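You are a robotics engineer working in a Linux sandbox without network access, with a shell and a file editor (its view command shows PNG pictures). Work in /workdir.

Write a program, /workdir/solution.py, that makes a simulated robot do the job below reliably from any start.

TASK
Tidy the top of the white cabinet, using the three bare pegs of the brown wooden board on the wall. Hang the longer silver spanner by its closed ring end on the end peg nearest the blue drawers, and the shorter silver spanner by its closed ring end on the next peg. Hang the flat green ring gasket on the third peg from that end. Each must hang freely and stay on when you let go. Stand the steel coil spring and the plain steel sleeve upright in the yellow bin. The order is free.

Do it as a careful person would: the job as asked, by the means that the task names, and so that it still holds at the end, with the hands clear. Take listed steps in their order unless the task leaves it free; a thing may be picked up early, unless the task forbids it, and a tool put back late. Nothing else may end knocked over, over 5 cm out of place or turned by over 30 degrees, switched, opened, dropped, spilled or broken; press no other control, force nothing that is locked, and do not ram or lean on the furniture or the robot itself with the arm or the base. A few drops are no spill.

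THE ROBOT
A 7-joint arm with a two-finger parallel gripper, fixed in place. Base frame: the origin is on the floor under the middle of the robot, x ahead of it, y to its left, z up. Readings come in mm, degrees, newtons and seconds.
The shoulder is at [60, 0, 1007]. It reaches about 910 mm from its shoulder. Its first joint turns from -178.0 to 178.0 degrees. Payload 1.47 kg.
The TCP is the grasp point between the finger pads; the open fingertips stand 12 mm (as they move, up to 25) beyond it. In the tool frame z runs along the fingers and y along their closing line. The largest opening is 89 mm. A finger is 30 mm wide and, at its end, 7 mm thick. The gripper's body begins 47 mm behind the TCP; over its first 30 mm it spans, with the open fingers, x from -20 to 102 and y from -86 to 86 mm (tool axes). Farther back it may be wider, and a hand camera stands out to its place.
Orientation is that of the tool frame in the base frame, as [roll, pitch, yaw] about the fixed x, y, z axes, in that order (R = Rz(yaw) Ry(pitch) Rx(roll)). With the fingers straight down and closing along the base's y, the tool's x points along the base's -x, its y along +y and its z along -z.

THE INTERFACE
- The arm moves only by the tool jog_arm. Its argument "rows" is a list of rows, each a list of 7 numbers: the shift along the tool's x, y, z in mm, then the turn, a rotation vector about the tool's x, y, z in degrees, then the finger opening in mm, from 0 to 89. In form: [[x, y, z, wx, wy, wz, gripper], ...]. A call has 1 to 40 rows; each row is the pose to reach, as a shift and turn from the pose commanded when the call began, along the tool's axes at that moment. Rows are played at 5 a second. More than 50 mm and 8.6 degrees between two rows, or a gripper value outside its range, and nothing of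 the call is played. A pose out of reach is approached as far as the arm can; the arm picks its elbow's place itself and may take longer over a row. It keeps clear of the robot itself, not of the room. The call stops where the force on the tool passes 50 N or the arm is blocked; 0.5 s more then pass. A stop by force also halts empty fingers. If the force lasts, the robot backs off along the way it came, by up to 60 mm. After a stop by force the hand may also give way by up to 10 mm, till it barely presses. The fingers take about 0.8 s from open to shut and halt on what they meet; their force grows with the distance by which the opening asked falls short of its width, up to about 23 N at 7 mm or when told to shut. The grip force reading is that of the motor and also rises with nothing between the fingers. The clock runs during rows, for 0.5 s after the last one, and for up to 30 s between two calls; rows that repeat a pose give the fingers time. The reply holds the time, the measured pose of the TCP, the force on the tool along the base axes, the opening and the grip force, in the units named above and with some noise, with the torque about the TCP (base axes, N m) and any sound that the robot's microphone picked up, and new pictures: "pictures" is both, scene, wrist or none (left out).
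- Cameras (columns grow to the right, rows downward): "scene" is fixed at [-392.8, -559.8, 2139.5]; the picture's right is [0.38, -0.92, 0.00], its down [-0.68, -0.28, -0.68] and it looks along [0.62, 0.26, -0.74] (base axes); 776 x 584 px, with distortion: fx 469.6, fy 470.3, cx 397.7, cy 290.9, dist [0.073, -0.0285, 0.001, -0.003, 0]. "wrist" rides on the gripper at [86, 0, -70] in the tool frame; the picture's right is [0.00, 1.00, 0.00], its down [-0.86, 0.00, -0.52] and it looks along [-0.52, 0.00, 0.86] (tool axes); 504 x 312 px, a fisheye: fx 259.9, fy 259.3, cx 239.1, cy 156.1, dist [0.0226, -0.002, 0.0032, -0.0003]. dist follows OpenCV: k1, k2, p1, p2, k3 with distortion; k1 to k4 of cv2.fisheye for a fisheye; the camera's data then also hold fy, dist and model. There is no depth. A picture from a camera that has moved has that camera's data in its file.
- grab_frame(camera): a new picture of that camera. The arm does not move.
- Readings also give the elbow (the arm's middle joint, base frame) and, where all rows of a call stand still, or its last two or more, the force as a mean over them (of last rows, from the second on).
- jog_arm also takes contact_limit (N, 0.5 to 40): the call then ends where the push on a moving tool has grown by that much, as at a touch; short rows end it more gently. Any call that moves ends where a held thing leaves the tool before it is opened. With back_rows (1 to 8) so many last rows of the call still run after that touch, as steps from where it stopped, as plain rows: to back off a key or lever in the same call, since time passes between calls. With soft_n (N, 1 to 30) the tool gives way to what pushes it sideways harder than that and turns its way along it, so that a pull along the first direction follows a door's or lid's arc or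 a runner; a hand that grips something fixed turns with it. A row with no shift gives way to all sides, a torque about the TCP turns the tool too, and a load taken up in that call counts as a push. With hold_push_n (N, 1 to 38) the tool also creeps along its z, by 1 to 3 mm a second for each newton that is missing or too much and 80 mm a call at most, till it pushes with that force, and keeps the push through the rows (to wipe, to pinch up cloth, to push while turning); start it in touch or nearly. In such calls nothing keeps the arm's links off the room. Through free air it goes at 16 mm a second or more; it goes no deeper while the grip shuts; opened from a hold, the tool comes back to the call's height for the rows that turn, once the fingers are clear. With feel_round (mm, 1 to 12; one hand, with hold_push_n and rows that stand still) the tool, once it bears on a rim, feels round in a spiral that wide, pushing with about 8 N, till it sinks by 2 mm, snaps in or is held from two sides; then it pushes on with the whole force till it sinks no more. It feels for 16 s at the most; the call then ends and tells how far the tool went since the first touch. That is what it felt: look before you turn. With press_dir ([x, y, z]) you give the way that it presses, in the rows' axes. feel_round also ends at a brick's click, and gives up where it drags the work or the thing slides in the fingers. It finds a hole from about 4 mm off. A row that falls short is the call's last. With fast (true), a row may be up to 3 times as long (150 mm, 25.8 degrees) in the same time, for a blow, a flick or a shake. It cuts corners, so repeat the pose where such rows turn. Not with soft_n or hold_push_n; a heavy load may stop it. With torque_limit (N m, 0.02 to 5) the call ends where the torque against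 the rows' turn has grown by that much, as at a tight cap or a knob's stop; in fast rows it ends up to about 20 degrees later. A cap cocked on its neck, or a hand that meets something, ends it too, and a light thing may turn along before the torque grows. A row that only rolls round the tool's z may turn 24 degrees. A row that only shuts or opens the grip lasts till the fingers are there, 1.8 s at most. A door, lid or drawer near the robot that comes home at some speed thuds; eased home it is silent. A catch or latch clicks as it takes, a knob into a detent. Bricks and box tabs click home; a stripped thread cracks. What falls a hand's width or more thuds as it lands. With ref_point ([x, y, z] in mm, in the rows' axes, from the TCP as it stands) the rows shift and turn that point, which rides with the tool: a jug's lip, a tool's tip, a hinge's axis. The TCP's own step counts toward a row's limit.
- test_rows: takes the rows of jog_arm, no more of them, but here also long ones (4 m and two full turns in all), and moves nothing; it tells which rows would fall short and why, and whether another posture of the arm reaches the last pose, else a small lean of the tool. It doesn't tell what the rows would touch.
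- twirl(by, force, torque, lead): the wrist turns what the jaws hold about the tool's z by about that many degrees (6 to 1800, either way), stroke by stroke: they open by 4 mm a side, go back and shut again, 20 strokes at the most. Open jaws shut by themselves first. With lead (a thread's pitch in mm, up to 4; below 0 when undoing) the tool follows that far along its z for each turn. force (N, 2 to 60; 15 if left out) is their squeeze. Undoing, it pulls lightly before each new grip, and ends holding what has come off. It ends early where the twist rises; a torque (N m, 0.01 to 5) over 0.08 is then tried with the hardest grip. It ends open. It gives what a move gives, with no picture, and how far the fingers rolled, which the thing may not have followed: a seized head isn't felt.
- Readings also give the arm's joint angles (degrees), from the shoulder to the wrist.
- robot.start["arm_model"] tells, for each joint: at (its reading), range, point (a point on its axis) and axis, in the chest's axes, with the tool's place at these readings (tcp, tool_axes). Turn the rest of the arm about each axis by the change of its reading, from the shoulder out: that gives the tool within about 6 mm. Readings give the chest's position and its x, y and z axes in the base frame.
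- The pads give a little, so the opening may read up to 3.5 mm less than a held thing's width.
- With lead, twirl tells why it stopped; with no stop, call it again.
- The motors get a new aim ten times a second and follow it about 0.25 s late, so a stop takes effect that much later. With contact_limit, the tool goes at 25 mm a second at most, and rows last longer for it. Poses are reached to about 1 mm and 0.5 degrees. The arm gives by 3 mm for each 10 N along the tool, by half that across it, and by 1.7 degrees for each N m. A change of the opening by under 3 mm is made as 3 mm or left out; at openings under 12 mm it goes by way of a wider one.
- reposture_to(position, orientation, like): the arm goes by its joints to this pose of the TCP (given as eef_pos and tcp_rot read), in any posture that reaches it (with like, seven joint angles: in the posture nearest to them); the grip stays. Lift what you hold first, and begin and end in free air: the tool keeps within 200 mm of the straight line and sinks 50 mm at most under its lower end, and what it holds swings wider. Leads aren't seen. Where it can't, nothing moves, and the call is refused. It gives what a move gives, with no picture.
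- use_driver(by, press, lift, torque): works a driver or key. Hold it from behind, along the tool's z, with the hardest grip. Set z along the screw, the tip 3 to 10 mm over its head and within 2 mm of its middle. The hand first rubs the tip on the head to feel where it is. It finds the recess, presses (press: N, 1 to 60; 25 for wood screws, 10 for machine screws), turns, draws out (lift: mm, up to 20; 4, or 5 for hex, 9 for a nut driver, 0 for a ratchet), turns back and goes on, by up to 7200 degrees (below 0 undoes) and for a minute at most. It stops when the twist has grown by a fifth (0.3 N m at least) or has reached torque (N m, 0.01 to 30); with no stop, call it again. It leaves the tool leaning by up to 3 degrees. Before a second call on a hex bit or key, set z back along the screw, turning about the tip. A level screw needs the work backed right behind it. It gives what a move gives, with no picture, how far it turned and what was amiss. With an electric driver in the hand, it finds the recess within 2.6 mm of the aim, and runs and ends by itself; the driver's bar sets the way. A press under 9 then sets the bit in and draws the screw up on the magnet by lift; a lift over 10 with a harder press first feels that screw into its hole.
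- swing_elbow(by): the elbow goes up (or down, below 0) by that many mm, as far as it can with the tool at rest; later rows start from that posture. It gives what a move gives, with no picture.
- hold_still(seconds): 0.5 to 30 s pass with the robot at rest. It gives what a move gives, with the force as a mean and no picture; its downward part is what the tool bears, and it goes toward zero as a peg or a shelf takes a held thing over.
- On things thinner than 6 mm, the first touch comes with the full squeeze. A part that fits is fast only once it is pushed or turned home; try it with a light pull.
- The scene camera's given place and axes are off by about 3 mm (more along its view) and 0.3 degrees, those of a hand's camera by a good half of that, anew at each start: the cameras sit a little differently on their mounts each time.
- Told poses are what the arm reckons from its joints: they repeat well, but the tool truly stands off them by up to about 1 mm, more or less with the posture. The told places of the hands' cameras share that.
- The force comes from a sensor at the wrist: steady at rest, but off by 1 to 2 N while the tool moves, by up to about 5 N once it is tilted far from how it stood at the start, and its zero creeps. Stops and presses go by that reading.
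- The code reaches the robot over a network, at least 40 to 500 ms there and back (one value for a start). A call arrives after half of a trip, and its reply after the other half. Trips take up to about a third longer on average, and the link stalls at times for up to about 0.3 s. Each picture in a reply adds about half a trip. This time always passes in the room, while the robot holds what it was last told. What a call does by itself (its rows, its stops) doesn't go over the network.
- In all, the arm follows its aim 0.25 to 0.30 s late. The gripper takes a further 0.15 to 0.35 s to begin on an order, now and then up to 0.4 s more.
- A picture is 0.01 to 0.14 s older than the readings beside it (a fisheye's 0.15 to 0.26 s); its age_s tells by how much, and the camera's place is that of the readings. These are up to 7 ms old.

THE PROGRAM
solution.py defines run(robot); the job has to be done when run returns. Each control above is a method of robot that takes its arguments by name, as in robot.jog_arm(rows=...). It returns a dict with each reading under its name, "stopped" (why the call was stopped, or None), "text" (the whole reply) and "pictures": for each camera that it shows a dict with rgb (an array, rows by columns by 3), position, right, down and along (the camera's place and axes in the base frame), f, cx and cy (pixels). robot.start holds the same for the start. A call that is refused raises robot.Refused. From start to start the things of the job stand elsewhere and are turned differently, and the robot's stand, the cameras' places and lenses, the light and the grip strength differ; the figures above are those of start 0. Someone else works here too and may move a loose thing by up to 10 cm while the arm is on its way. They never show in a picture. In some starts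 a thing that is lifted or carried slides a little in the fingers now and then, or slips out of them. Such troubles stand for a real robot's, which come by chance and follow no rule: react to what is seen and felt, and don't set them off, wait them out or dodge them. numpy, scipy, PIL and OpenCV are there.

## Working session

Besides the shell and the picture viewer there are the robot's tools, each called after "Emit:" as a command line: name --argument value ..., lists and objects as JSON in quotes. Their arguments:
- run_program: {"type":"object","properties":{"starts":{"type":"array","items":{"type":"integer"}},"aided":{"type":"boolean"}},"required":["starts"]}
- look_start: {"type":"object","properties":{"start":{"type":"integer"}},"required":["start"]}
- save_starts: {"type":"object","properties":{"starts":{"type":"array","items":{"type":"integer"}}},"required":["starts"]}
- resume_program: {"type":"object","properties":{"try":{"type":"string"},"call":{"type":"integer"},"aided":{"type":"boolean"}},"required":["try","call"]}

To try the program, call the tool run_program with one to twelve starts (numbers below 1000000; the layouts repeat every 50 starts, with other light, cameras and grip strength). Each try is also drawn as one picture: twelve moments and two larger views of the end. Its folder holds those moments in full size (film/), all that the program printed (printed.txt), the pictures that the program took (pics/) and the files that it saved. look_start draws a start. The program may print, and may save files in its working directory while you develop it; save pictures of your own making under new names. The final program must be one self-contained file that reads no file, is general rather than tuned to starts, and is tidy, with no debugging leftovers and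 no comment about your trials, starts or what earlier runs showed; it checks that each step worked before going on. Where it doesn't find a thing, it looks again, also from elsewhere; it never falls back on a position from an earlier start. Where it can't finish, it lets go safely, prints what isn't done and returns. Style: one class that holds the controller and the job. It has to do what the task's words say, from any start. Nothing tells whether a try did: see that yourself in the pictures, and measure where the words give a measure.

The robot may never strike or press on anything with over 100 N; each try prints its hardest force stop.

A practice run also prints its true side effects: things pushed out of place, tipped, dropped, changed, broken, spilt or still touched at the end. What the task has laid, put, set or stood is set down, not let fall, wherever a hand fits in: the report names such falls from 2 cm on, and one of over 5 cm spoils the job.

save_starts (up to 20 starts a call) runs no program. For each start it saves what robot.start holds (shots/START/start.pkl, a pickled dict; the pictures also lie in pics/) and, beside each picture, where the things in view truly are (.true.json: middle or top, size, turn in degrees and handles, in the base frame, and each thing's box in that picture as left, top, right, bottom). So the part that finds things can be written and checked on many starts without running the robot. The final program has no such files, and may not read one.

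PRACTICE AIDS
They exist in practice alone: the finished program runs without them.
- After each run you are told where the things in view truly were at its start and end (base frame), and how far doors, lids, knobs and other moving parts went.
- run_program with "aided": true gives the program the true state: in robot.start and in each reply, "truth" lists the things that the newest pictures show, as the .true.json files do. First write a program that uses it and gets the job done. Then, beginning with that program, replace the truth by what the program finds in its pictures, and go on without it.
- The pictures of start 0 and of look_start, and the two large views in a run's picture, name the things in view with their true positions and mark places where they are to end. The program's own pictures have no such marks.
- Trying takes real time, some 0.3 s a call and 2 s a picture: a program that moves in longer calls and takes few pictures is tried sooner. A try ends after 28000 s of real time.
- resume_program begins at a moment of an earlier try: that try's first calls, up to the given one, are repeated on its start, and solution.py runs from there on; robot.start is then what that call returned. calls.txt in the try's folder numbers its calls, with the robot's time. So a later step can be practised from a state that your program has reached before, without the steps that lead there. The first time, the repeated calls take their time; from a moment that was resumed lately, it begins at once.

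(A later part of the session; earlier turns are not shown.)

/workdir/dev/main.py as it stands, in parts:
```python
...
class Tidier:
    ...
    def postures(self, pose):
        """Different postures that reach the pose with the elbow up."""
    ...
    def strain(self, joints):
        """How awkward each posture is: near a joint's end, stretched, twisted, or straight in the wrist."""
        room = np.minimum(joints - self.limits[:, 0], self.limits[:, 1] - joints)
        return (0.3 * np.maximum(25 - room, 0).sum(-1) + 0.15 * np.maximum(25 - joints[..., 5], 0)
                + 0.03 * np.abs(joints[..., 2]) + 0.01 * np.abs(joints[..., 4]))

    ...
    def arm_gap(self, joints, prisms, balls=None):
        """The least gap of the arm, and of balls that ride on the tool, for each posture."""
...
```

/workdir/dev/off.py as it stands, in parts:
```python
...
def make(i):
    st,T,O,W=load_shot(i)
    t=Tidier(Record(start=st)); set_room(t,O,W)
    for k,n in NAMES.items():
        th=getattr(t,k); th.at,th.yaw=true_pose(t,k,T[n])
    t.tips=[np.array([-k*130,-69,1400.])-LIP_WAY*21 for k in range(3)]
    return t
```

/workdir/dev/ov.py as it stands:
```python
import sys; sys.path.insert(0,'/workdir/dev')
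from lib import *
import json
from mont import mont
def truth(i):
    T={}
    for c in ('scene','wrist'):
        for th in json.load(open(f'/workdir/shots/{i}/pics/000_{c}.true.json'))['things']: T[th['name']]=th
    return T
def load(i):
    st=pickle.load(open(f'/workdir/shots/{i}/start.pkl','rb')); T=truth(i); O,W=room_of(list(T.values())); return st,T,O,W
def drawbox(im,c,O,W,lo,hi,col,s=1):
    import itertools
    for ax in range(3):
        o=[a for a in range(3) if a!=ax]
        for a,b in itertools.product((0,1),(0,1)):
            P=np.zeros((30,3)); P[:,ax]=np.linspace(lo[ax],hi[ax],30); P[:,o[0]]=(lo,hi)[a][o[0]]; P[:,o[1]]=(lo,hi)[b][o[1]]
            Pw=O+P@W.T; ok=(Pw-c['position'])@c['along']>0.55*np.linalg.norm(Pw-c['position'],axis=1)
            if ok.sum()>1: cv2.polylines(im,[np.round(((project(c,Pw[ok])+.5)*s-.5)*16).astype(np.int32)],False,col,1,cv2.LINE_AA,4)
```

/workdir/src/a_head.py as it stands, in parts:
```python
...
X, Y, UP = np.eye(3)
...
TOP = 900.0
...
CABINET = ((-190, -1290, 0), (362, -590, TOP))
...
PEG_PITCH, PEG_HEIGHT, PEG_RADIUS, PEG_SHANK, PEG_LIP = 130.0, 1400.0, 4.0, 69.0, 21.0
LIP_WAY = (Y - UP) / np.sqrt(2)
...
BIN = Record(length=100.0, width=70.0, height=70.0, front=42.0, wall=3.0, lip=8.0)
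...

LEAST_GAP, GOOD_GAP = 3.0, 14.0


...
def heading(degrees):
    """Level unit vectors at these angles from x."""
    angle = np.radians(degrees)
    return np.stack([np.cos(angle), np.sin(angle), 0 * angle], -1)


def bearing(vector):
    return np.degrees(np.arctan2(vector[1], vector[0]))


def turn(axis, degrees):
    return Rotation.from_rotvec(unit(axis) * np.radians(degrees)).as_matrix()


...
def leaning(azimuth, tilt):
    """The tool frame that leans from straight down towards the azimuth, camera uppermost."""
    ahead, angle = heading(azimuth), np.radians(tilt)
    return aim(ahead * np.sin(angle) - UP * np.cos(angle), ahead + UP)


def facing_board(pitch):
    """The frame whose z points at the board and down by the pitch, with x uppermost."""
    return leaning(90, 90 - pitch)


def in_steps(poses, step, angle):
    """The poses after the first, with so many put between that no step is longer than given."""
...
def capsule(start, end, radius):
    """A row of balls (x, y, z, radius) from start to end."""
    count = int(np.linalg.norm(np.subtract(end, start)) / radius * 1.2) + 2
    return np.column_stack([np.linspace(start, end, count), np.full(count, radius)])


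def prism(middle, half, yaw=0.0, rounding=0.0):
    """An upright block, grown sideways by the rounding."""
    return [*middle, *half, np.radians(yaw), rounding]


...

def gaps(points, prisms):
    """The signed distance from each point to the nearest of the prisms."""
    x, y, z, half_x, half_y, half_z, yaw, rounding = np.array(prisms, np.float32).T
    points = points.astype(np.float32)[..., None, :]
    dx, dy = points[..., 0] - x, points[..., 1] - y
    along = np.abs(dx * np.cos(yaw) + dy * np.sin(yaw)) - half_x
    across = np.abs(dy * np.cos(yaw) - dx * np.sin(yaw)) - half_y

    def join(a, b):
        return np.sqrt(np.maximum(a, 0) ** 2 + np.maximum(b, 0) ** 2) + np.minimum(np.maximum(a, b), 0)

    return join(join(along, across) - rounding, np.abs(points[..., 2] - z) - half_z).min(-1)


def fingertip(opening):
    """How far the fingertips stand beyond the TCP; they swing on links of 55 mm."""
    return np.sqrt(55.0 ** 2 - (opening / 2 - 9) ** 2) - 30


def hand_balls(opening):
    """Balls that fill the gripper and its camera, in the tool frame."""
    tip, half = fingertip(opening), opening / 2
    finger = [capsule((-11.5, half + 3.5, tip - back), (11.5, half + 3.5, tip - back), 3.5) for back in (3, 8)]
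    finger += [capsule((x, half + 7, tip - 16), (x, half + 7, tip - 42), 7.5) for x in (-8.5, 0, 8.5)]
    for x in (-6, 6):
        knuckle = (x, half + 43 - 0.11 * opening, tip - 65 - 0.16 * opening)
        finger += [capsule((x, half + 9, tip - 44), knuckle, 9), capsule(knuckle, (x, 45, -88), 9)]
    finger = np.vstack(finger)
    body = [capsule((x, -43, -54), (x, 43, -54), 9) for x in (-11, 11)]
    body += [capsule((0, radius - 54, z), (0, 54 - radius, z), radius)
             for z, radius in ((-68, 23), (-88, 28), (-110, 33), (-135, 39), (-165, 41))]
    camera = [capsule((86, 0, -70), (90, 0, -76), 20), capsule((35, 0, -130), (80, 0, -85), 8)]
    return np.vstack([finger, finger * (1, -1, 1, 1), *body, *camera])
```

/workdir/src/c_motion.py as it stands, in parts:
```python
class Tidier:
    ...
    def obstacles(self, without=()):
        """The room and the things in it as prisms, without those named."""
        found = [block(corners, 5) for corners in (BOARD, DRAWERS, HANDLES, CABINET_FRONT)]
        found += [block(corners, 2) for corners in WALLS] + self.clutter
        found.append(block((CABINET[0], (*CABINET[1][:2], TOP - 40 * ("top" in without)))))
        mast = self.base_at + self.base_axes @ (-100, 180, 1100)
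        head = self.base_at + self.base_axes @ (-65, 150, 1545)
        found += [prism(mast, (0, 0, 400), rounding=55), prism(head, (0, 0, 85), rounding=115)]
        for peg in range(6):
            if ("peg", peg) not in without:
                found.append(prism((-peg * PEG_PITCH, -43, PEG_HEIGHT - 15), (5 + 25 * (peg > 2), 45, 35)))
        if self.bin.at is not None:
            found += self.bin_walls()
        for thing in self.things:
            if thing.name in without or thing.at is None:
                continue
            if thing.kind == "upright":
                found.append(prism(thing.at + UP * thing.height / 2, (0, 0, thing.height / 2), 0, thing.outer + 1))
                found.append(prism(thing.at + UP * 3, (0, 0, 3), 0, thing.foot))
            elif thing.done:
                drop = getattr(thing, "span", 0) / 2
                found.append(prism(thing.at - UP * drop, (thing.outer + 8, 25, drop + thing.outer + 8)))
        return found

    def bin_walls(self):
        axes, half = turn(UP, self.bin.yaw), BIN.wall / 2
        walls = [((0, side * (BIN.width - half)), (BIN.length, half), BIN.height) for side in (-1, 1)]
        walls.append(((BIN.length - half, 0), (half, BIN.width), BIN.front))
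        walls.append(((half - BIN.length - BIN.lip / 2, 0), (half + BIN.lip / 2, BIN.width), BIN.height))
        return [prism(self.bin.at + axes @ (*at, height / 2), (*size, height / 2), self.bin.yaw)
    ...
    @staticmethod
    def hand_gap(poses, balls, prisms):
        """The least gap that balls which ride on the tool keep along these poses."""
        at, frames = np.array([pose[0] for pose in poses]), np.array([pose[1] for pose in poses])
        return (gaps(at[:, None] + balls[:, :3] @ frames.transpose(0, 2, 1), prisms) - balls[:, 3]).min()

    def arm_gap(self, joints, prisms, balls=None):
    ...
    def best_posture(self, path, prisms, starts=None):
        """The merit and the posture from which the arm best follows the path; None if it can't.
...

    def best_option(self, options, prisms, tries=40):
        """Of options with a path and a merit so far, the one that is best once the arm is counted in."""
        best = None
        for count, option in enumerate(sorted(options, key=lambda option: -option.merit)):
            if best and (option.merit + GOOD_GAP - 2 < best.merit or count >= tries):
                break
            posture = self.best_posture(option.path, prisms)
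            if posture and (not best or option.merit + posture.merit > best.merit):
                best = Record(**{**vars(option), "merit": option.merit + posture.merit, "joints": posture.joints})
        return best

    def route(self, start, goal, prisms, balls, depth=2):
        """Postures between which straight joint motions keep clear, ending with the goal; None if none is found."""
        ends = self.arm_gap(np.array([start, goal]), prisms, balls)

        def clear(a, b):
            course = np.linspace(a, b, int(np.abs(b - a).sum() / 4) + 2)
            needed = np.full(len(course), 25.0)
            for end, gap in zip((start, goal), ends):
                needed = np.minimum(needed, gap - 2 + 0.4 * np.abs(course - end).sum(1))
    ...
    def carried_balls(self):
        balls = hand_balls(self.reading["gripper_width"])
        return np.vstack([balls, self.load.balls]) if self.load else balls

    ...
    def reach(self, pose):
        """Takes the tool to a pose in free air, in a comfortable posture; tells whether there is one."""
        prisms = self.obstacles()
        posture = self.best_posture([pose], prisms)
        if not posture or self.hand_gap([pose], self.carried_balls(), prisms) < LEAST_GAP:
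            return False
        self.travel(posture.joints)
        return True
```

View /tmp/m.png

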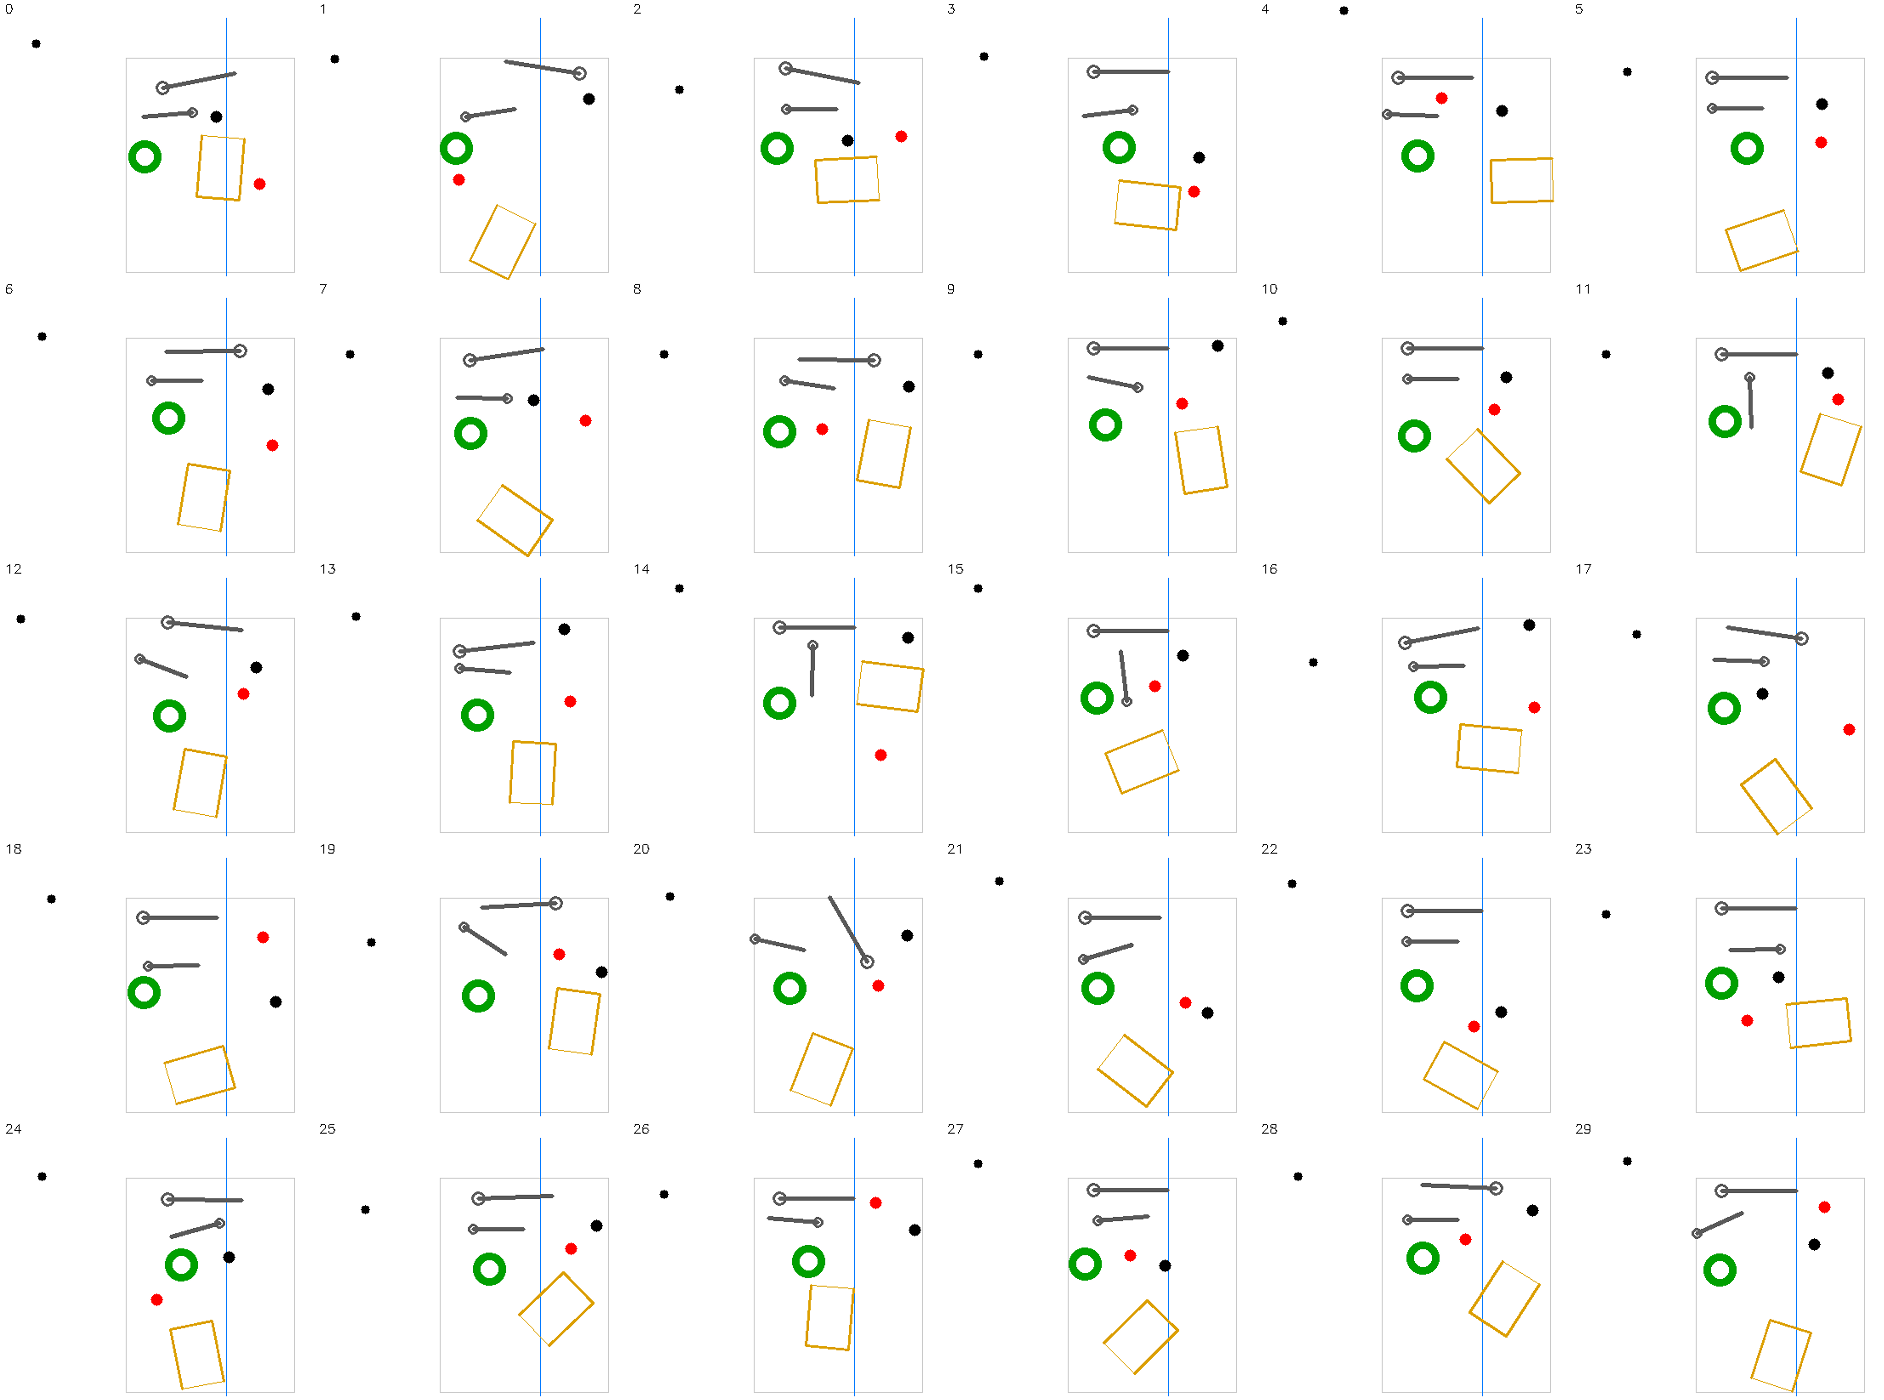

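```bash
cd /workdir && python - <<'E'
import re
p='src/a_head.py'; s=open(p).read()
s=s.replace('''    x, y, z, half_x, half_y, half_z, yaw, rounding = np.array(prisms, np.float32).T
    points = points.astype(np.float32)[..., None, :]
''','''    x, y, z, half_x, half_y, half_z, yaw, rounding = np.array(prisms, np.float32).T
    points = points.astype(np.float32)[..., None, :]
''')
s=s.replace('''def gaps(points, prisms):
    """The signed distance from each point to the nearest of the prisms."""
    x, y, z, half_x, half_y, half_z, yaw, rounding = np.array(prisms, np.float32).T
''','''def gaps(points, prisms):
    """The signed distance from each point to the nearest of the prisms; 120 if it is more."""
    prisms = np.array(prisms, np.float32)
    low, high = points.reshape(-1, 3).min(0), points.reshape(-1, 3).max(0)
    sine, extent = np.abs(np.sin(prisms[:, 6:7])), prisms[:, 3:6] + prisms[:, 7:]
    extent = extent + sine * prisms[:, [4, 3, 5]] + 120
    near = ((prisms[:, :3] + extent > low) & (prisms[:, :3] - extent < high)).all(1)
    x, y, z, half_x, half_y, half_z, yaw, rounding = prisms[near].T
''')
s=s.replace("np.abs(points[..., 2] - z) - half_z).min(-1)","np.abs(points[..., 2] - z) - half_z).min(-1, initial=120)")
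s=s.replace('''((-68, 23), (-88, 28), (-110, 33), (-135, 39), (-165, 41))]
''','''((-68, 23), (-88, 28), (-110, 33), (-135, 39), (-165, 41))]
    body.append(capsule((0, 0, -190), (0, 0, -247), 40))
''')
s=s.replace('"""Balls that fill the gripper and its camera, in the tool frame."""','"""Balls that fill the wrist, the gripper and its camera, in the tool frame."""')
open(p,'w').write(s)

p='src/c_motion.py'; s=open(p).read()
s=s.replace('''                found.append(prism(thing.at - UP * drop, (thing.outer + 8, 25, drop + thing.outer + 8)))
''','''                found.append(prism(thing.at - UP * drop, (thing.outer + 8, 25, drop + thing.outer + 8)))
            else:
                found.append(prism(thing.at + UP * 3, (0, 0, 4), 0, thing.outer))
                if thing.kind == "spanner":
                    jaw = thing.at - thing.span * heading(thing.yaw) + UP * 3
                    found.append(prism(jaw, (0, 0, 4), 0, thing.jaw))
                    found.append(prism((thing.at + jaw) / 2, (thing.span / 2, thing.width / 2, 5), thing.yaw))
''')
s=s.replace('''    def hand_gap(poses, balls, prisms):
        """The least gap that balls which ride on the tool keep along these poses."""
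        at, frames = np.array([pose[0] for pose in poses]), np.array([pose[1] for pose in poses])
        return (gaps(at[:, None] + balls[:, :3] @ frames.transpose(0, 2, 1), prisms) - balls[:, 3]).min()
''','''    def hand_gap(poses, balls, prisms):
        """The least gap that balls which ride on the tool keep, for each pose."""
        at, frames = np.array([pose[0] for pose in poses]), np.array([pose[1] for pose in poses])
        return (gaps(at[:, None] + balls[:, :3] @ frames.transpose(0, 2, 1), prisms) - balls[:, 3]).min(1)
''')
a=s.index('    def best_option('); b=s.index('    def route(')
s=s[:a]+s[b:]
s=s.replace("self.hand_gap([pose], self.carried_balls(), prisms) < LEAST_GAP","self.hand_gap([pose], self.carried_balls(), prisms)[0] < LEAST_GAP")
open(p,'w').write(s)
E
cat > src/e_plan.py <<'E'

    # ---------------------------------------------------------------- choosing holds and places

    @staticmethod
    def thing_balls(thing):
        """Balls that fill a thing, in its own frame."""
        if thing.kind == "upright":
            ring = heading(np.arange(0, 360, 30))
            levels = [(thing.foot, 4)] + [(thing.outer, z) for z in np.linspace(14, thing.height - 4, 5)]
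            return np.vstack([np.column_stack([(radius - 4) * ring + UP * z, np.full(12, 4.5)])
                              for radius, z in levels])
        ring = np.column_stack([(thing.outer - 3) * heading(np.arange(0, 360, 15)) + UP * 3, np.full(24, 4)])
        if thing.kind == "gasket":
            return ring
        return np.vstack([ring, ring - (thing.span, 0, 0, 0), capsule((0, 0, 3), (-thing.span, 0, 3), 8)])

    def holds(self, thing):
        """The ways to hold a thing, as the tool's pose in its frame. A final one also serves to put it away."""
        found = []

        def add(spot, azimuth, tilt, on_pad, opening, cost, final):
            frame = leaning(azimuth, tilt)
            offset, balls = spot - frame @ on_pad, self.thing_balls(thing)
            balls[:, :3] = (balls[:, :3] - offset) @ frame
            found.append(Record(offset=offset, frame=frame, opening=opening, balls=balls, cost=cost, final=final))

        if thing.kind == "upright":
            for tilt, (below_top, on_pad, cost) in product((12, 22, 29, 36, 44, 54, 65, 75), UPRIGHT_HOLDS):
                add(UP * (thing.height - below_top), 0, tilt, on_pad, thing.width + 18, cost + tilt / 8, True)
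            return found
        opening = thing.width + 16
        tip, corner = (0, 0, fingertip(opening)), (-15, 0, fingertip(opening))
        if thing.kind == "gasket":
            for side, tilt in product((-1, 1), (0, 12, 24)):
                add(Y * side * (thing.inner + thing.outer - 3) / 2, 0, tilt, corner if tilt else tip, opening,
                    0.3 * tilt, tilt == 0)
            return found
        add(-X * thing.hold, 0, 0, tip, opening, 0, True)
        for off, azimuth, tilt in product((0, -20, 20), (0, 180), (0, 10, 20, 30, 40)):
            add(-X * (thing.balance + off), azimuth, tilt, corner if tilt else tip, opening,
                0.3 * tilt + abs(off) / 5, False)
        return found

    def placings(self, thing, at, yaws, merit=0.0):
        """A thing's frames at a spot, with their merits. A round thing can be taken as turned in any way."""
        radial = bearing(at - self.base_at - self.base_axes @ self.pivots[0])
        if thing.kind == "upright":
            return [(at, turn(UP, radial + off), merit - abs(off) / 30) for off in yaws]
        return [(at, turn(UP, yaw), merit) for yaw in yaws]

    def resting(self, thing, at, yaw):
        yaws = {"upright": (0, -12, 12, -24, 24, -38, 38, -55, 55), "gasket": range(0, 360, 30), "spanner": [yaw]}
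        return self.placings(thing, at, yaws[thing.kind])

    def bin_placings(self, thing):
        """Places in the bin. The first thing goes to the far end, to leave the way free."""
        axes, first = turn(UP, self.bin.yaw), not (self.sleeve.done or self.spring.done)
        far = np.sign(axes[:, 0] @ (self.bin.at - self.base_at))
        found = []
        for along, across in product((-56, -35, 0, 35, 56), (-26, 0, 26)):
            merit = (6 * np.sign(along * far) + abs(along) / 10 - 12 * (along == 0) - 11.6) * first
            at = self.bin.at + axes @ (along, across, BIN.wall)
            found += self.placings(thing, at, (0, -20, 20, -40, 40), merit)
        return found

    def options(self, thing, hold, placings, slack=0.0):
        """The tool's poses for a hold at these placings, best first, with the most merit that each can come to."""
        below_top = self.obstacles([thing.name, "top"])
        prisms = self.obstacles([thing.name]) if thing.kind == "upright" else below_top
        checks = (hand_balls(hold.opening), prisms), (hold.balls - (0, 0, 0, slack), below_top)
        poses = [(at + axes @ hold.offset, axes @ hold.frame) for at, axes, _ in placings]
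        gap = np.min([self.hand_gap(poses, *check) for check in checks], 0)
        found = [Record(thing=thing, hold=hold, at=at, axes=axes, pose=pose, checks=checks, merit=merit - hold.cost,
                        hope=merit - hold.cost + 2 * min(room, GOOD_GAP) + GOOD_GAP)
                 for (at, axes, merit), pose, room in zip(placings, poses, gap) if room >= LEAST_GAP]
        return sorted(found, key=lambda option: -option.hope)

    def way_in(self, option):
        """The option with its best path and posture; None without one. It ends straight down."""
        at, frame = option.pose
        back = -option.axes[:, 0] if option.thing.kind == "upright" else -X
        paths = []
        for rank, (last, away) in enumerate(((100, 0), (90, 60), (90, 130), (45, 110), (22, 70), (22, 150))):
            path = [(at + UP * 100 + back * away, frame)] * (away > 0) + [(at + UP * last, frame), option.pose]
            steps = path[:1] + in_steps(path, 12, 8)
            gap = min(self.hand_gap(steps, *check).min() for check in option.checks)
            if gap >= LEAST_GAP:
                paths.append((option.merit + 2 * min(gap, GOOD_GAP) - rank, path))
        best = None
        for merit, path in sorted(paths, key=lambda entry: -entry[0])[:3]:
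            if best and merit + GOOD_GAP - 3 < best.merit:
                break
            posture = self.best_posture(path, option.checks[0][1])
            if posture and (not best or merit + posture.merit > best.merit):
                best = Record(**{**vars(option), "path": path, "joints": posture.joints,
                                 "merit": merit + posture.merit})
        return best

    def best_way(self, options, tries=8):
        best = None
        for count, option in enumerate(options[:5 * tries]):
            if best and (option.hope - 3 < best.merit or count >= tries):
                break
            way = self.way_in(option)
            if way and (not best or way.merit > best.merit):
                best = way
        return best

    def way_to_take(self, thing, hold):
        return self.best_way(self.options(thing, hold, self.resting(thing, thing.at, thing.yaw), slack=6))

    def way_to_finish(self, thing, hold):
        """The way into the bin or onto the peg with this hold."""
        if thing.kind == "upright":
            return self.best_way(self.options(thing, hold, self.bin_placings(thing), slack=2))
        return self.way_to_thread(thing, (UP * thing.height / 2 - hold.offset) @ hold.frame, np.eye(3))

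    def way_to_thread(self, thing, ring, axes):
        """The way that takes a held ring over its peg's lip, round the bend and along the shank.

        The ring's middle and axes are given in the tool frame. The tighter it is, the more it leans to the lip.
        """
        tip, prisms = self.tips[thing.peg], self.obstacles([("peg", thing.peg), thing.name])
        bend, low = tip + LIP_WAY * PEG_LIP, UP * max(thing.inner - 16, 0)
        best = None
        for rank, pitch in enumerate((24, 20, 16) if thing.inner < 10 else (20, 14, 8, 3)):
            course = ((tip - LIP_WAY * 24, pitch), (tip - LIP_WAY * 9, pitch), (bend + UP * 0.5, pitch),
                      (bend + Y * 12, pitch), (bend + Y * 30, 3))
            frames = [facing_board(angle) @ axes.T for _, angle in course]
            path = [(at - low - frame @ ring, frame) for (at, _), frame in zip(course, frames)]
            posture = self.best_posture(path, prisms)
            if posture and (not best or 2 * GOOD_GAP + posture.merit - 1.5 * rank > best.merit):
                best = Record(path=path, joints=posture.joints, merit=2 * GOOD_GAP + posture.merit - 1.5 * rank)
            if best and best.merit > 3 * GOOD_GAP - 6:
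                break
        return best

    def way_to_park(self, thing, hold, final_hold):
        """The way to set a thing down in the open, where it can be taken anew by the final hold."""
        placings = []
        for x, y in product(range(-140, 101, 40), range(-1120, -639, 40)):
            at = np.array([x, y, TOP])
            merit = -np.linalg.norm(at - thing.at) / 100
            if thing.kind != "spanner":
                placings += self.placings(thing, at, (0, -30, 30, -60, 60), merit)
            else:
                yaws = [yaw for yaw in thing.yaw + np.arange(-90, 91, 30) if on_top(at - thing.span * heading(yaw))]
                placings += self.placings(thing, at, yaws, merit)
        for option in self.options(thing, hold, placings, slack=-15)[:150]:
            again = self.options(thing, final_hold, self.resting(thing, option.at, bearing(option.axes[:, 0])))
            way = again and again[0].hope + final_hold.cost > 3 * GOOD_GAP - 4 and self.way_in(option)
            if way and self.best_way(again, tries=1):
                return way
        return None

    def plan(self, thing):
        """How to take a thing: by a final hold if that is roomy enough, or else to park it first. None if it can't."""
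        hopes = []
        for hold in self.holds(thing):
            taking = self.options(thing, hold, self.resting(thing, thing.at, thing.yaw), slack=6)
            finishing = 3 * GOOD_GAP if hold.final else -np.inf
            if thing.kind == "upright":
                finishing = max([o.hope for o in self.options(thing, hold, self.bin_placings(thing), 2)] + [-np.inf])
            hopes.append(Record(hold=hold, taking=taking[0].hope if taking else -np.inf, finishing=finishing))
        known = {}

        def merit(finder, hold):
            if (finder, id(hold)) not in known:
                known[finder, id(hold)] = finder(thing, hold)
            return known[finder, id(hold)].merit if known[finder, id(hold)] else -np.inf

        def best(hope, worth):
            most, chosen = -np.inf, None
            for entry in sorted(hopes, key=hope, reverse=True):
                if hope(entry) - 3 <= most:
                    break
                if worth(entry.hold) > most:
                    most, chosen = worth(entry.hold), entry.hold
            return most, chosen

        take, finish = self.way_to_take, self.way_to_finish
        direct, hold = best(lambda entry: min(entry.taking, entry.finishing),
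                            lambda hold: min(merit(take, hold), merit(finish, hold)))
        if direct < 3 * GOOD_GAP - PARKING_COST:
            taking, first = best(lambda entry: entry.taking, lambda hold: merit(take, hold))
            finishing, final = best(lambda entry: entry.finishing, lambda hold: merit(finish, hold))
            staged = min(taking, finishing) - PARKING_COST
            if staged > direct and self.way_to_park(thing, first, final):
                return Record(thing=thing, hold=first, later=final, merit=staged)
        return Record(thing=thing, hold=hold, later=None, merit=direct) if hold else None

    def next_plan(self, things):
        """The plan for the first thing that is easy to do, or else the best one."""
        plans = []
        for thing in things:
            plans.append(self.plan(thing))
            if plans[-1] and plans[-1].merit > 2 * GOOD_GAP - 4:
                return plans[-1]
        return max(filter(None, plans), key=lambda plan: plan.merit, default=None)
E
python - <<'E'
p='/workdir/src/a_head.py'; s=open(p).read()
s=s.replace('''LEAST_GAP, GOOD_GAP = 3.0, 14.0
''','''# Holds on a standing thing: how far under its top, which point of the pads lies there, and the cost.
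UPRIGHT_HOLDS = ((18, (0, 0, 8), 0), (9, (0, 0, 12), 3), (6, (-6, 0, 13), 8))

# Merits are counted in mm of clearance.
LEAST_GAP, GOOD_GAP, PARKING_COST = 3.0, 14.0, 10.0
''')
s=s.replace('''def fingertip(opening):''','''def on_top(point, margin=10.0):
    """Whether a point is over the cabinet's top, that far from its edges."""
    low, high = np.array(CABINET)[:, :2]
    return ((point[..., :2] > low + margin) & (point[..., :2] < high - margin)).all(-1)


def fingertip(opening):''')
open(p,'w').write(s)
E
cat > dev/feas.py <<'E'
import sys; sys.path.insert(0,'/workdir/dev')
from off import *
def tl(h): return int(round(np.degrees(np.arccos(min(1,-h.frame[2,2])))))
for i in map(int,sys.argv[1:]):
    t=make(i); t0=time.time(); s=f'{i:2d} '
    for n in range(12):
        todo=[x for x in t.things if not x.done]
        if not todo: break
        p=t.next_plan(todo)
        if not p: s+=f' NOPLAN {[x.name for x in todo]}'; break
        th=p.thing; w=t.way_to_take(th,p.hold)
        s+=f' {th.name.split()[-1][:3] if th.kind!="spanner" else th.name[:4]} t{tl(p.hold)}'+(f'h{p.hold.cost-tl(p.hold)/8:.0f}' if th.kind=='upright' else '')+f' {w.merit:.0f}'
        if p.later:
            w=t.way_to_park(th,p.hold,p.later); th.at=w.at; th.yaw=bearing(w.axes[:,0]); s+=f' PARK{w.merit:.0f}|'
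        else:
            w=t.way_to_finish(th,p.hold); s+=f'/{w.merit:.0f}|'; th.done=True
            th.at=w.at if th.kind=='upright' else t.tips[th.peg]+(0,45,-20)
    print(s,f'{time.time()-t0:.0f}s',flush=True)
E
export OMP_NUM_THREADS=1; python -c "import sys; sys.path.insert(0,'dev'); import off"; (python dev/feas.py $(seq 0 2 29) > /tmp/f0.txt 2>&1 & sleep 2; python dev/feas.py $(seq 1 2 29) > /tmp/f1.txt 2>&1; wait); sort -n /tmp/f0.txt /tmp/f1.txt
```

```text
Still running in the background as job /tmp/bash_jobs.1000/9329025464ab (pid 1757).
```

```bash
sort -n /tmp/f0.txt /tmp/f1.txt
```

```text
 0  sle t29h0 34/29| long t0 37/39| shor t0 39/39| gas t0 39/39| NOPLAN ['coil spring'] 23s
 1  spr t44h3 30/25| shor t0 41/38| gas t0 40/39| long t20 30 PARK32| long t0 40/35| sle t75h0 28 PARK-1| sle t36h0 33/35| 66s
 2  sle t29h0 33/29| long t0 38/38| shor t0 35/39| gas t0 39/38| spr t44h0 26 PARK26| spr t22h3 33/28| 33s
 3  long t0 35/39| shor t0 40/39| gas t0 40/39| sle t54h3 23/22| NOPLAN ['coil spring'] 45s
 4  long t0 38/39| shor t0 39/39| gas t0 39/38| spr t36h3 30/-15| NOPLAN ['sleeve'] 66s
 5  sle t36h0 28/32| long t0 36/39| shor t0 36/39| gas t0 39/38| spr t36h0 30 PARK30| spr t22h8 27/27| 29s
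 6  spr t44h0 27/27| long t10 37 PARK36| long t0 40/39| shor t0 35/39| gas t0 40/39| sle t75h0 28 PARK2| sle t22h0 36/35| 51s
 7  sle t29h0 33/29| long t0 35/37| shor t0 39/39| gas t0 39/39| spr t65h0 29 PARK18| spr t22h3 33/28| 40s
 8  long t10 36 PARK35| long t0 39/37| shor t0 39 PARK39| shor t0 38/39| gas t0 39/39| spr t44h0 31/12| sle t75h0 27 PARK-1| sle t54h0 30/4| 123s
 9  long t0 33/37| shor t0 39/39| gas t0 39/39| spr t44h0 31/12| sle t65h3 -3/-4| 60s
10  long t0 36/39| shor t0 37/39| gas t0 39/39| sle t44h3 25/23| spr t29h3 27/22| 57s
11  long t0 33/37| shor t0 40/39| gas t0 39/39| spr t44h3 9/5| NOPLAN ['sleeve'] 53s
12  sle t44h0 28/29| long t0 34/35| shor t0 34/39| gas t0 39/39| spr t36h8 22/15| 30s
13  sle t54h0 27/25| long t0 35/39| shor t0 35/39| gas t0 39/39| spr t36h3 24/16| 35s
14  long t0 35/39| shor t0 40/39| gas t0 39/39| spr t44h8 19/2| sle t75h8 1/-5| 59s
15  sle t36h0 31/33| long t0 36/38| shor t0 40/38| gas t0 40/39| spr t22h3 34/22| 26s
16  long t0 37/36| shor t0 35/39| gas t0 40/38| sle t75h0 28 PARK25| sle t36h0 33/29| spr t75h0 25 PARK24| spr t22h3 33/27| 66s
17  sle t29h0 35/32| long t0 39 PARK39| long t0 39/39| shor t0 39/39| gas t0 39/37| spr t75h0 27 PARK24| spr t22h3 33/31| 52s
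18  long t0 36/39| shor t0 38/39| gas t0 39/39| spr t44h3 23/22| sle t75h0 28 PARK0| sle t22h0 35/36| 70s
19  long t10 36 PARK35| long t0 39/37| shor t0 40/39| gas t0 39/38| spr t44h0 31/23| NOPLAN ['sleeve'] 48s
21  long t0 37/39| shor t0 39/39| gas t0 39/39| spr t36h8 21/20| sle t75h0 28 PARK1| sle t22h0 35/36| 65s
```

```bash
kill -- -$(cat /tmp/bash_jobs.1000/9329025464ab/pid); cd /workdir; sort -n /tmp/f0.txt /tmp/f1.txt | tail -n +21; export OMP_NUM_THREADS=1; cat > /tmp/dbg.py <<'E'
import sys; sys.path.insert(0,'/workdir/dev')
from off import *
def study(i,key,drop=()):
    t=make(i); th=getattr(t,key)
    for d in ('long','short','gasket')+tuple(drop): getattr(t,d).at=None
    print('layout',i,key,th.at,'bin',t.bin.at,t.bin.yaw,'shoulder',t.base_at+t.base_axes@t.pivots[0])
    prisms=t.obstacles([th.name]); res=[]
    for op in (18,12):
      H=hand_balls(th.width+op)
      for bt,onp,_ in UPRIGHT_HOLDS:
        for tilt in range(10,86,4):
            az=np.arange(-100,61,5)
            poses=[(th.at+UP*(th.height-bt)-leaning(a,tilt)@onp,leaning(a,tilt)) for a in az]
            g=t.hand_gap(poses,H,prisms)
            for a,p,gg in zip(az,poses,g):
                if gg>-2: res.append((gg,op,bt,tilt,a,p))
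    res.sort(key=lambda r:-r[0]); n=0
    for gg,op,bt,tilt,a,p in res[:400]:
        q=t.postures(p)
        if len(q):
            ag=t.arm_gap(q,prisms); k=np.argmax(np.minimum(ag,14)-t.strain(q))
            print(f' hand {gg:.1f} op{op} bt{bt} tilt{tilt} az{a} arm {ag[k]:.0f} strain {t.strain(q)[k]:.0f}',q[k]); n+=1
            if n>7: break
study(0,'spring',['sleeve']); study(3,'spring',['sleeve']); study(19,'sleeve',['spring']); study(9,'sleeve',['spring']); study(14,'sleeve',['spring']); study(11,'sleeve',['spring'])
E
python /tmp/dbg.py
```

```text
21  long t0 37/39| shor t0 39/39| gas t0 39/39| spr t36h8 21/20| sle t75h0 28 PARK1| sle t22h0 35/36| 65s
23  long t0 33/37| shor t0 39/39| gas t0 39/39| sle t29h0 34/19| spr t44h8 24/-2| 80s
layout 0 spring [  248. -1000.   900.] bin [ 119. -947.  900.] 85.0 shoulder [-483. -541. 1007.]
 hand 9.7 op18 bt6 tilt46 az-10 arm 50 strain 5 [-85.  65.  13.  38.  14.  37. -37.]
 hand 9.7 op12 bt6 tilt46 az-10 arm 50 strain 5 [-85.  65.  13.  38.  14.  37. -37.]
 hand 8.8 op12 bt6 tilt42 az-25 arm 23 strain 4 [-80.  65.   5.  37.   3.  37. -11.]
 hand 8.6 op18 bt6 tilt46 az-15 arm 47 strain 3 [-85.  62.  13.  44.   9.  32. -29.]
 hand 8.6 op12 bt6 tilt46 az-15 arm 47 strain 3 [-85.  62.  13.  44.   9.  32. -29.]
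 hand 8.5 op18 bt6 tilt42 az-25 arm 23 strain 4 [-80.  65.   5.  37.   3.  37. -11.]
 hand 7.2 op12 bt6 tilt46 az-20 arm 44 strain 2 [-83.  61.   9.  47.   8.  28. -22.]
 hand 7.1 op18 bt6 tilt46 az-20 arm 44 strain 2 [-83.  61.   9.  47.   8.  28. -22.]
layout 3 spring [  223. -1025.   900.] bin [   71. -1070.   900.] 174.0 shoulder [-465. -584. 1007.]
 hand 13.4 op18 bt6 tilt38 az5 arm 34 strain 4 [-43.  62.  14.  38.  17.  54. -52.]
 hand 13.2 op12 bt6 tilt38 az5 arm 34 strain 4 [-43.  62.  14.  38.  17.  54. -52.]
 hand 11.4 op18 bt6 tilt42 az10 arm 51 strain 4 [-44.  62.  13.  39.  25.  54. -61.]
 hand 10.6 op12 bt6 tilt42 az10 arm 51 strain 4 [-44.  62.  13.  39.  25.  54. -61.]
 hand 10.2 op18 bt6 tilt42 az5 arm 52 strain 1 [-45.  57.  14.  48.  24.  47. -57.]
 hand 10.0 op12 bt6 tilt42 az5 arm 52 strain 1 [-45.  57.  14.  48.  24.  47. -57.]
 hand 9.5 op18 bt6 tilt38 az0 arm 35 strain 2 [-44.  57.  15.  47.  15.  47. -46.]
 hand 9.3 op12 bt6 tilt38 az0 arm 35 strain 2 [-44.  57.  15.  47.  15.  47. -46.]
layout 19 sleeve [ 338. -831.  900.] bin [ 249. -992.  900.] -98.0 shoulder [-415. -734. 1007.]
 hand 14.3 op18 bt6 tilt54 az0 arm 28 strain 3 [ 28.  40. -43.  90.  91.  21. -74.]
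 hand 13.5 op18 bt6 tilt50 az0 arm 16 strain 3 [ 20.  37. -32.  89.  72.  18. -61.]
 hand 13.4 op12 bt6 tilt54 az0 arm 28 strain 3 [ 28.  40. -43.  90.  91.  21. -74.]
 hand 13.0 op12 bt6 tilt58 az0 arm 28 strain 3 [ 27.  40. -41.  90. 103.  19. -86.]
 hand 12.7 op12 bt6 tilt50 az0 arm 16 strain 3 [ 20.  37. -32.  89.  72.  18. -61.]
 hand 12.4 op18 bt6 tilt58 az0 arm 28 strain 3 [ 27.  40. -41.  90. 103.  19. -86.]
 hand 12.3 op18 bt6 tilt58 az-5 arm 34 strain 4 [ 27.  40. -38.  89. 101.  12. -81.]
 hand 12.2 op12 bt9 tilt50 az-5 arm 24 strain 3 [ 24.  39. -36.  90.  72.  15. -55.]
layout 9 sleeve [ 301. -615.  900.] bin [ 245. -986.  900.] 99.0 shoulder [-483. -642. 1007.]
 hand 54.1 op18 bt6 tilt78 az-5 arm 65 strain 4 [ -64.   39.   27.   89. -156.   27.  143.]
 hand 54.1 op18 bt6 tilt78 az0 arm 17 strain 12 [-10.  59. -55.  96. -13. -43.  54.]
 hand 54.1 op18 bt6 tilt78 az5 arm 65 strain 8 [ -23.   38.  -24.   87.  165.   23. -152.]
 hand 53.9 op18 bt6 tilt74 az0 arm 49 strain 6 [ -66.   40.   28.   84. -159.   16.  144.]
 hand 53.9 op12 bt6 tilt78 az0 arm 17 strain 12 [-10.  59. -55.  96. -13. -43.  54.]
 hand 53.9 op12 bt6 tilt78 az-5 arm 65 strain 4 [ -64.   39.   27.   89. -156.   27.  143.]
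 hand 53.9 op12 bt6 tilt78 az5 arm 65 strain 8 [ -23.   38.  -24.   87.  165.   23. -152.]
 hand 53.7 op18 bt6 tilt70 az0 arm 33 strain 4 [ -66.   41.   27.   81. -148.   11.  132.]
layout 14 sleeve [ 315. -653.  900.] bin [ 255. -813.  900.] 173.0 shoulder [-433. -491. 1007.]
 hand 34.4 op18 bt6 tilt54 az-5 arm 32 strain 3 [-28.  39. -35.  88.  86.  17. -72.]
 hand 34.1 op12 bt6 tilt54 az-5 arm 32 strain 3 [-28.  39. -35.  88.  86.  17. -72.]
 hand 33.7 op12 bt6 tilt74 az-15 arm 38 strain 6 [ -81.   36.   28.   90. -160.   19.  146.]
 hand 33.6 op18 bt6 tilt82 az-20 arm 54 strain 6 [ -96.   43.   50.   99. -161.   40.  134.]
 hand 33.6 op12 bt6 tilt82 az-20 arm 54 strain 6 [ -96.   43.   50.   99. -161.   40.  134.]
 hand 33.4 op18 bt9 tilt82 az-20 arm 44 strain 7 [-100.   48.   54.   99. -163.   42.  131.]
 hand 33.4 op12 bt9 tilt82 az-20 arm 44 strain 7 [-100.   48.   54.   99. -163.   42.  131.]
 hand 33.3 op12 bt9 tilt66 az-15 arm 20 strain 4 [ -80.   38.   25.   85. -139.    9.  126.]
layout 11 sleeve [ 240. -702.  900.] bin [ 252. -953.  900.] 72.0 shoulder [-483. -642. 1007.]
 hand 54.1 op18 bt6 tilt82 az-80 arm 65 strain 2 [-30.  65.   2.  46. -82.  94. 112.]
 hand 54.1 op12 bt6 tilt82 az-80 arm 65 strain 2 [-30.  65.   2.  46. -82.  94. 112.]
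 hand 54.1 op18 bt6 tilt78 az-80 arm 53 strain 2 [-30.  63.   1.  46. -78.  92. 111.]
 hand 54.1 op18 bt6 tilt78 az-75 arm 52 strain 1 [-30.  55.  -0.  60. -79.  85. 115.]
 hand 54.1 op18 bt6 tilt78 az-70 arm 53 strain 1 [-32.  50.   3.  69. -84.  81. 118.]
 hand 54.1 op18 bt6 tilt78 az-65 arm 58 strain 1 [-34.  45.   3.  77. -87.  75. 120.]
 hand 54.1 op18 bt6 tilt78 az-60 arm 64 strain 1 [-31.  41.  -2.  83. -89.  68. 122.]
 hand 54.1 op18 bt6 tilt78 az-55 arm 68 strain 1 [-37.  38.   4.  89. -96.  65. 125.]
```

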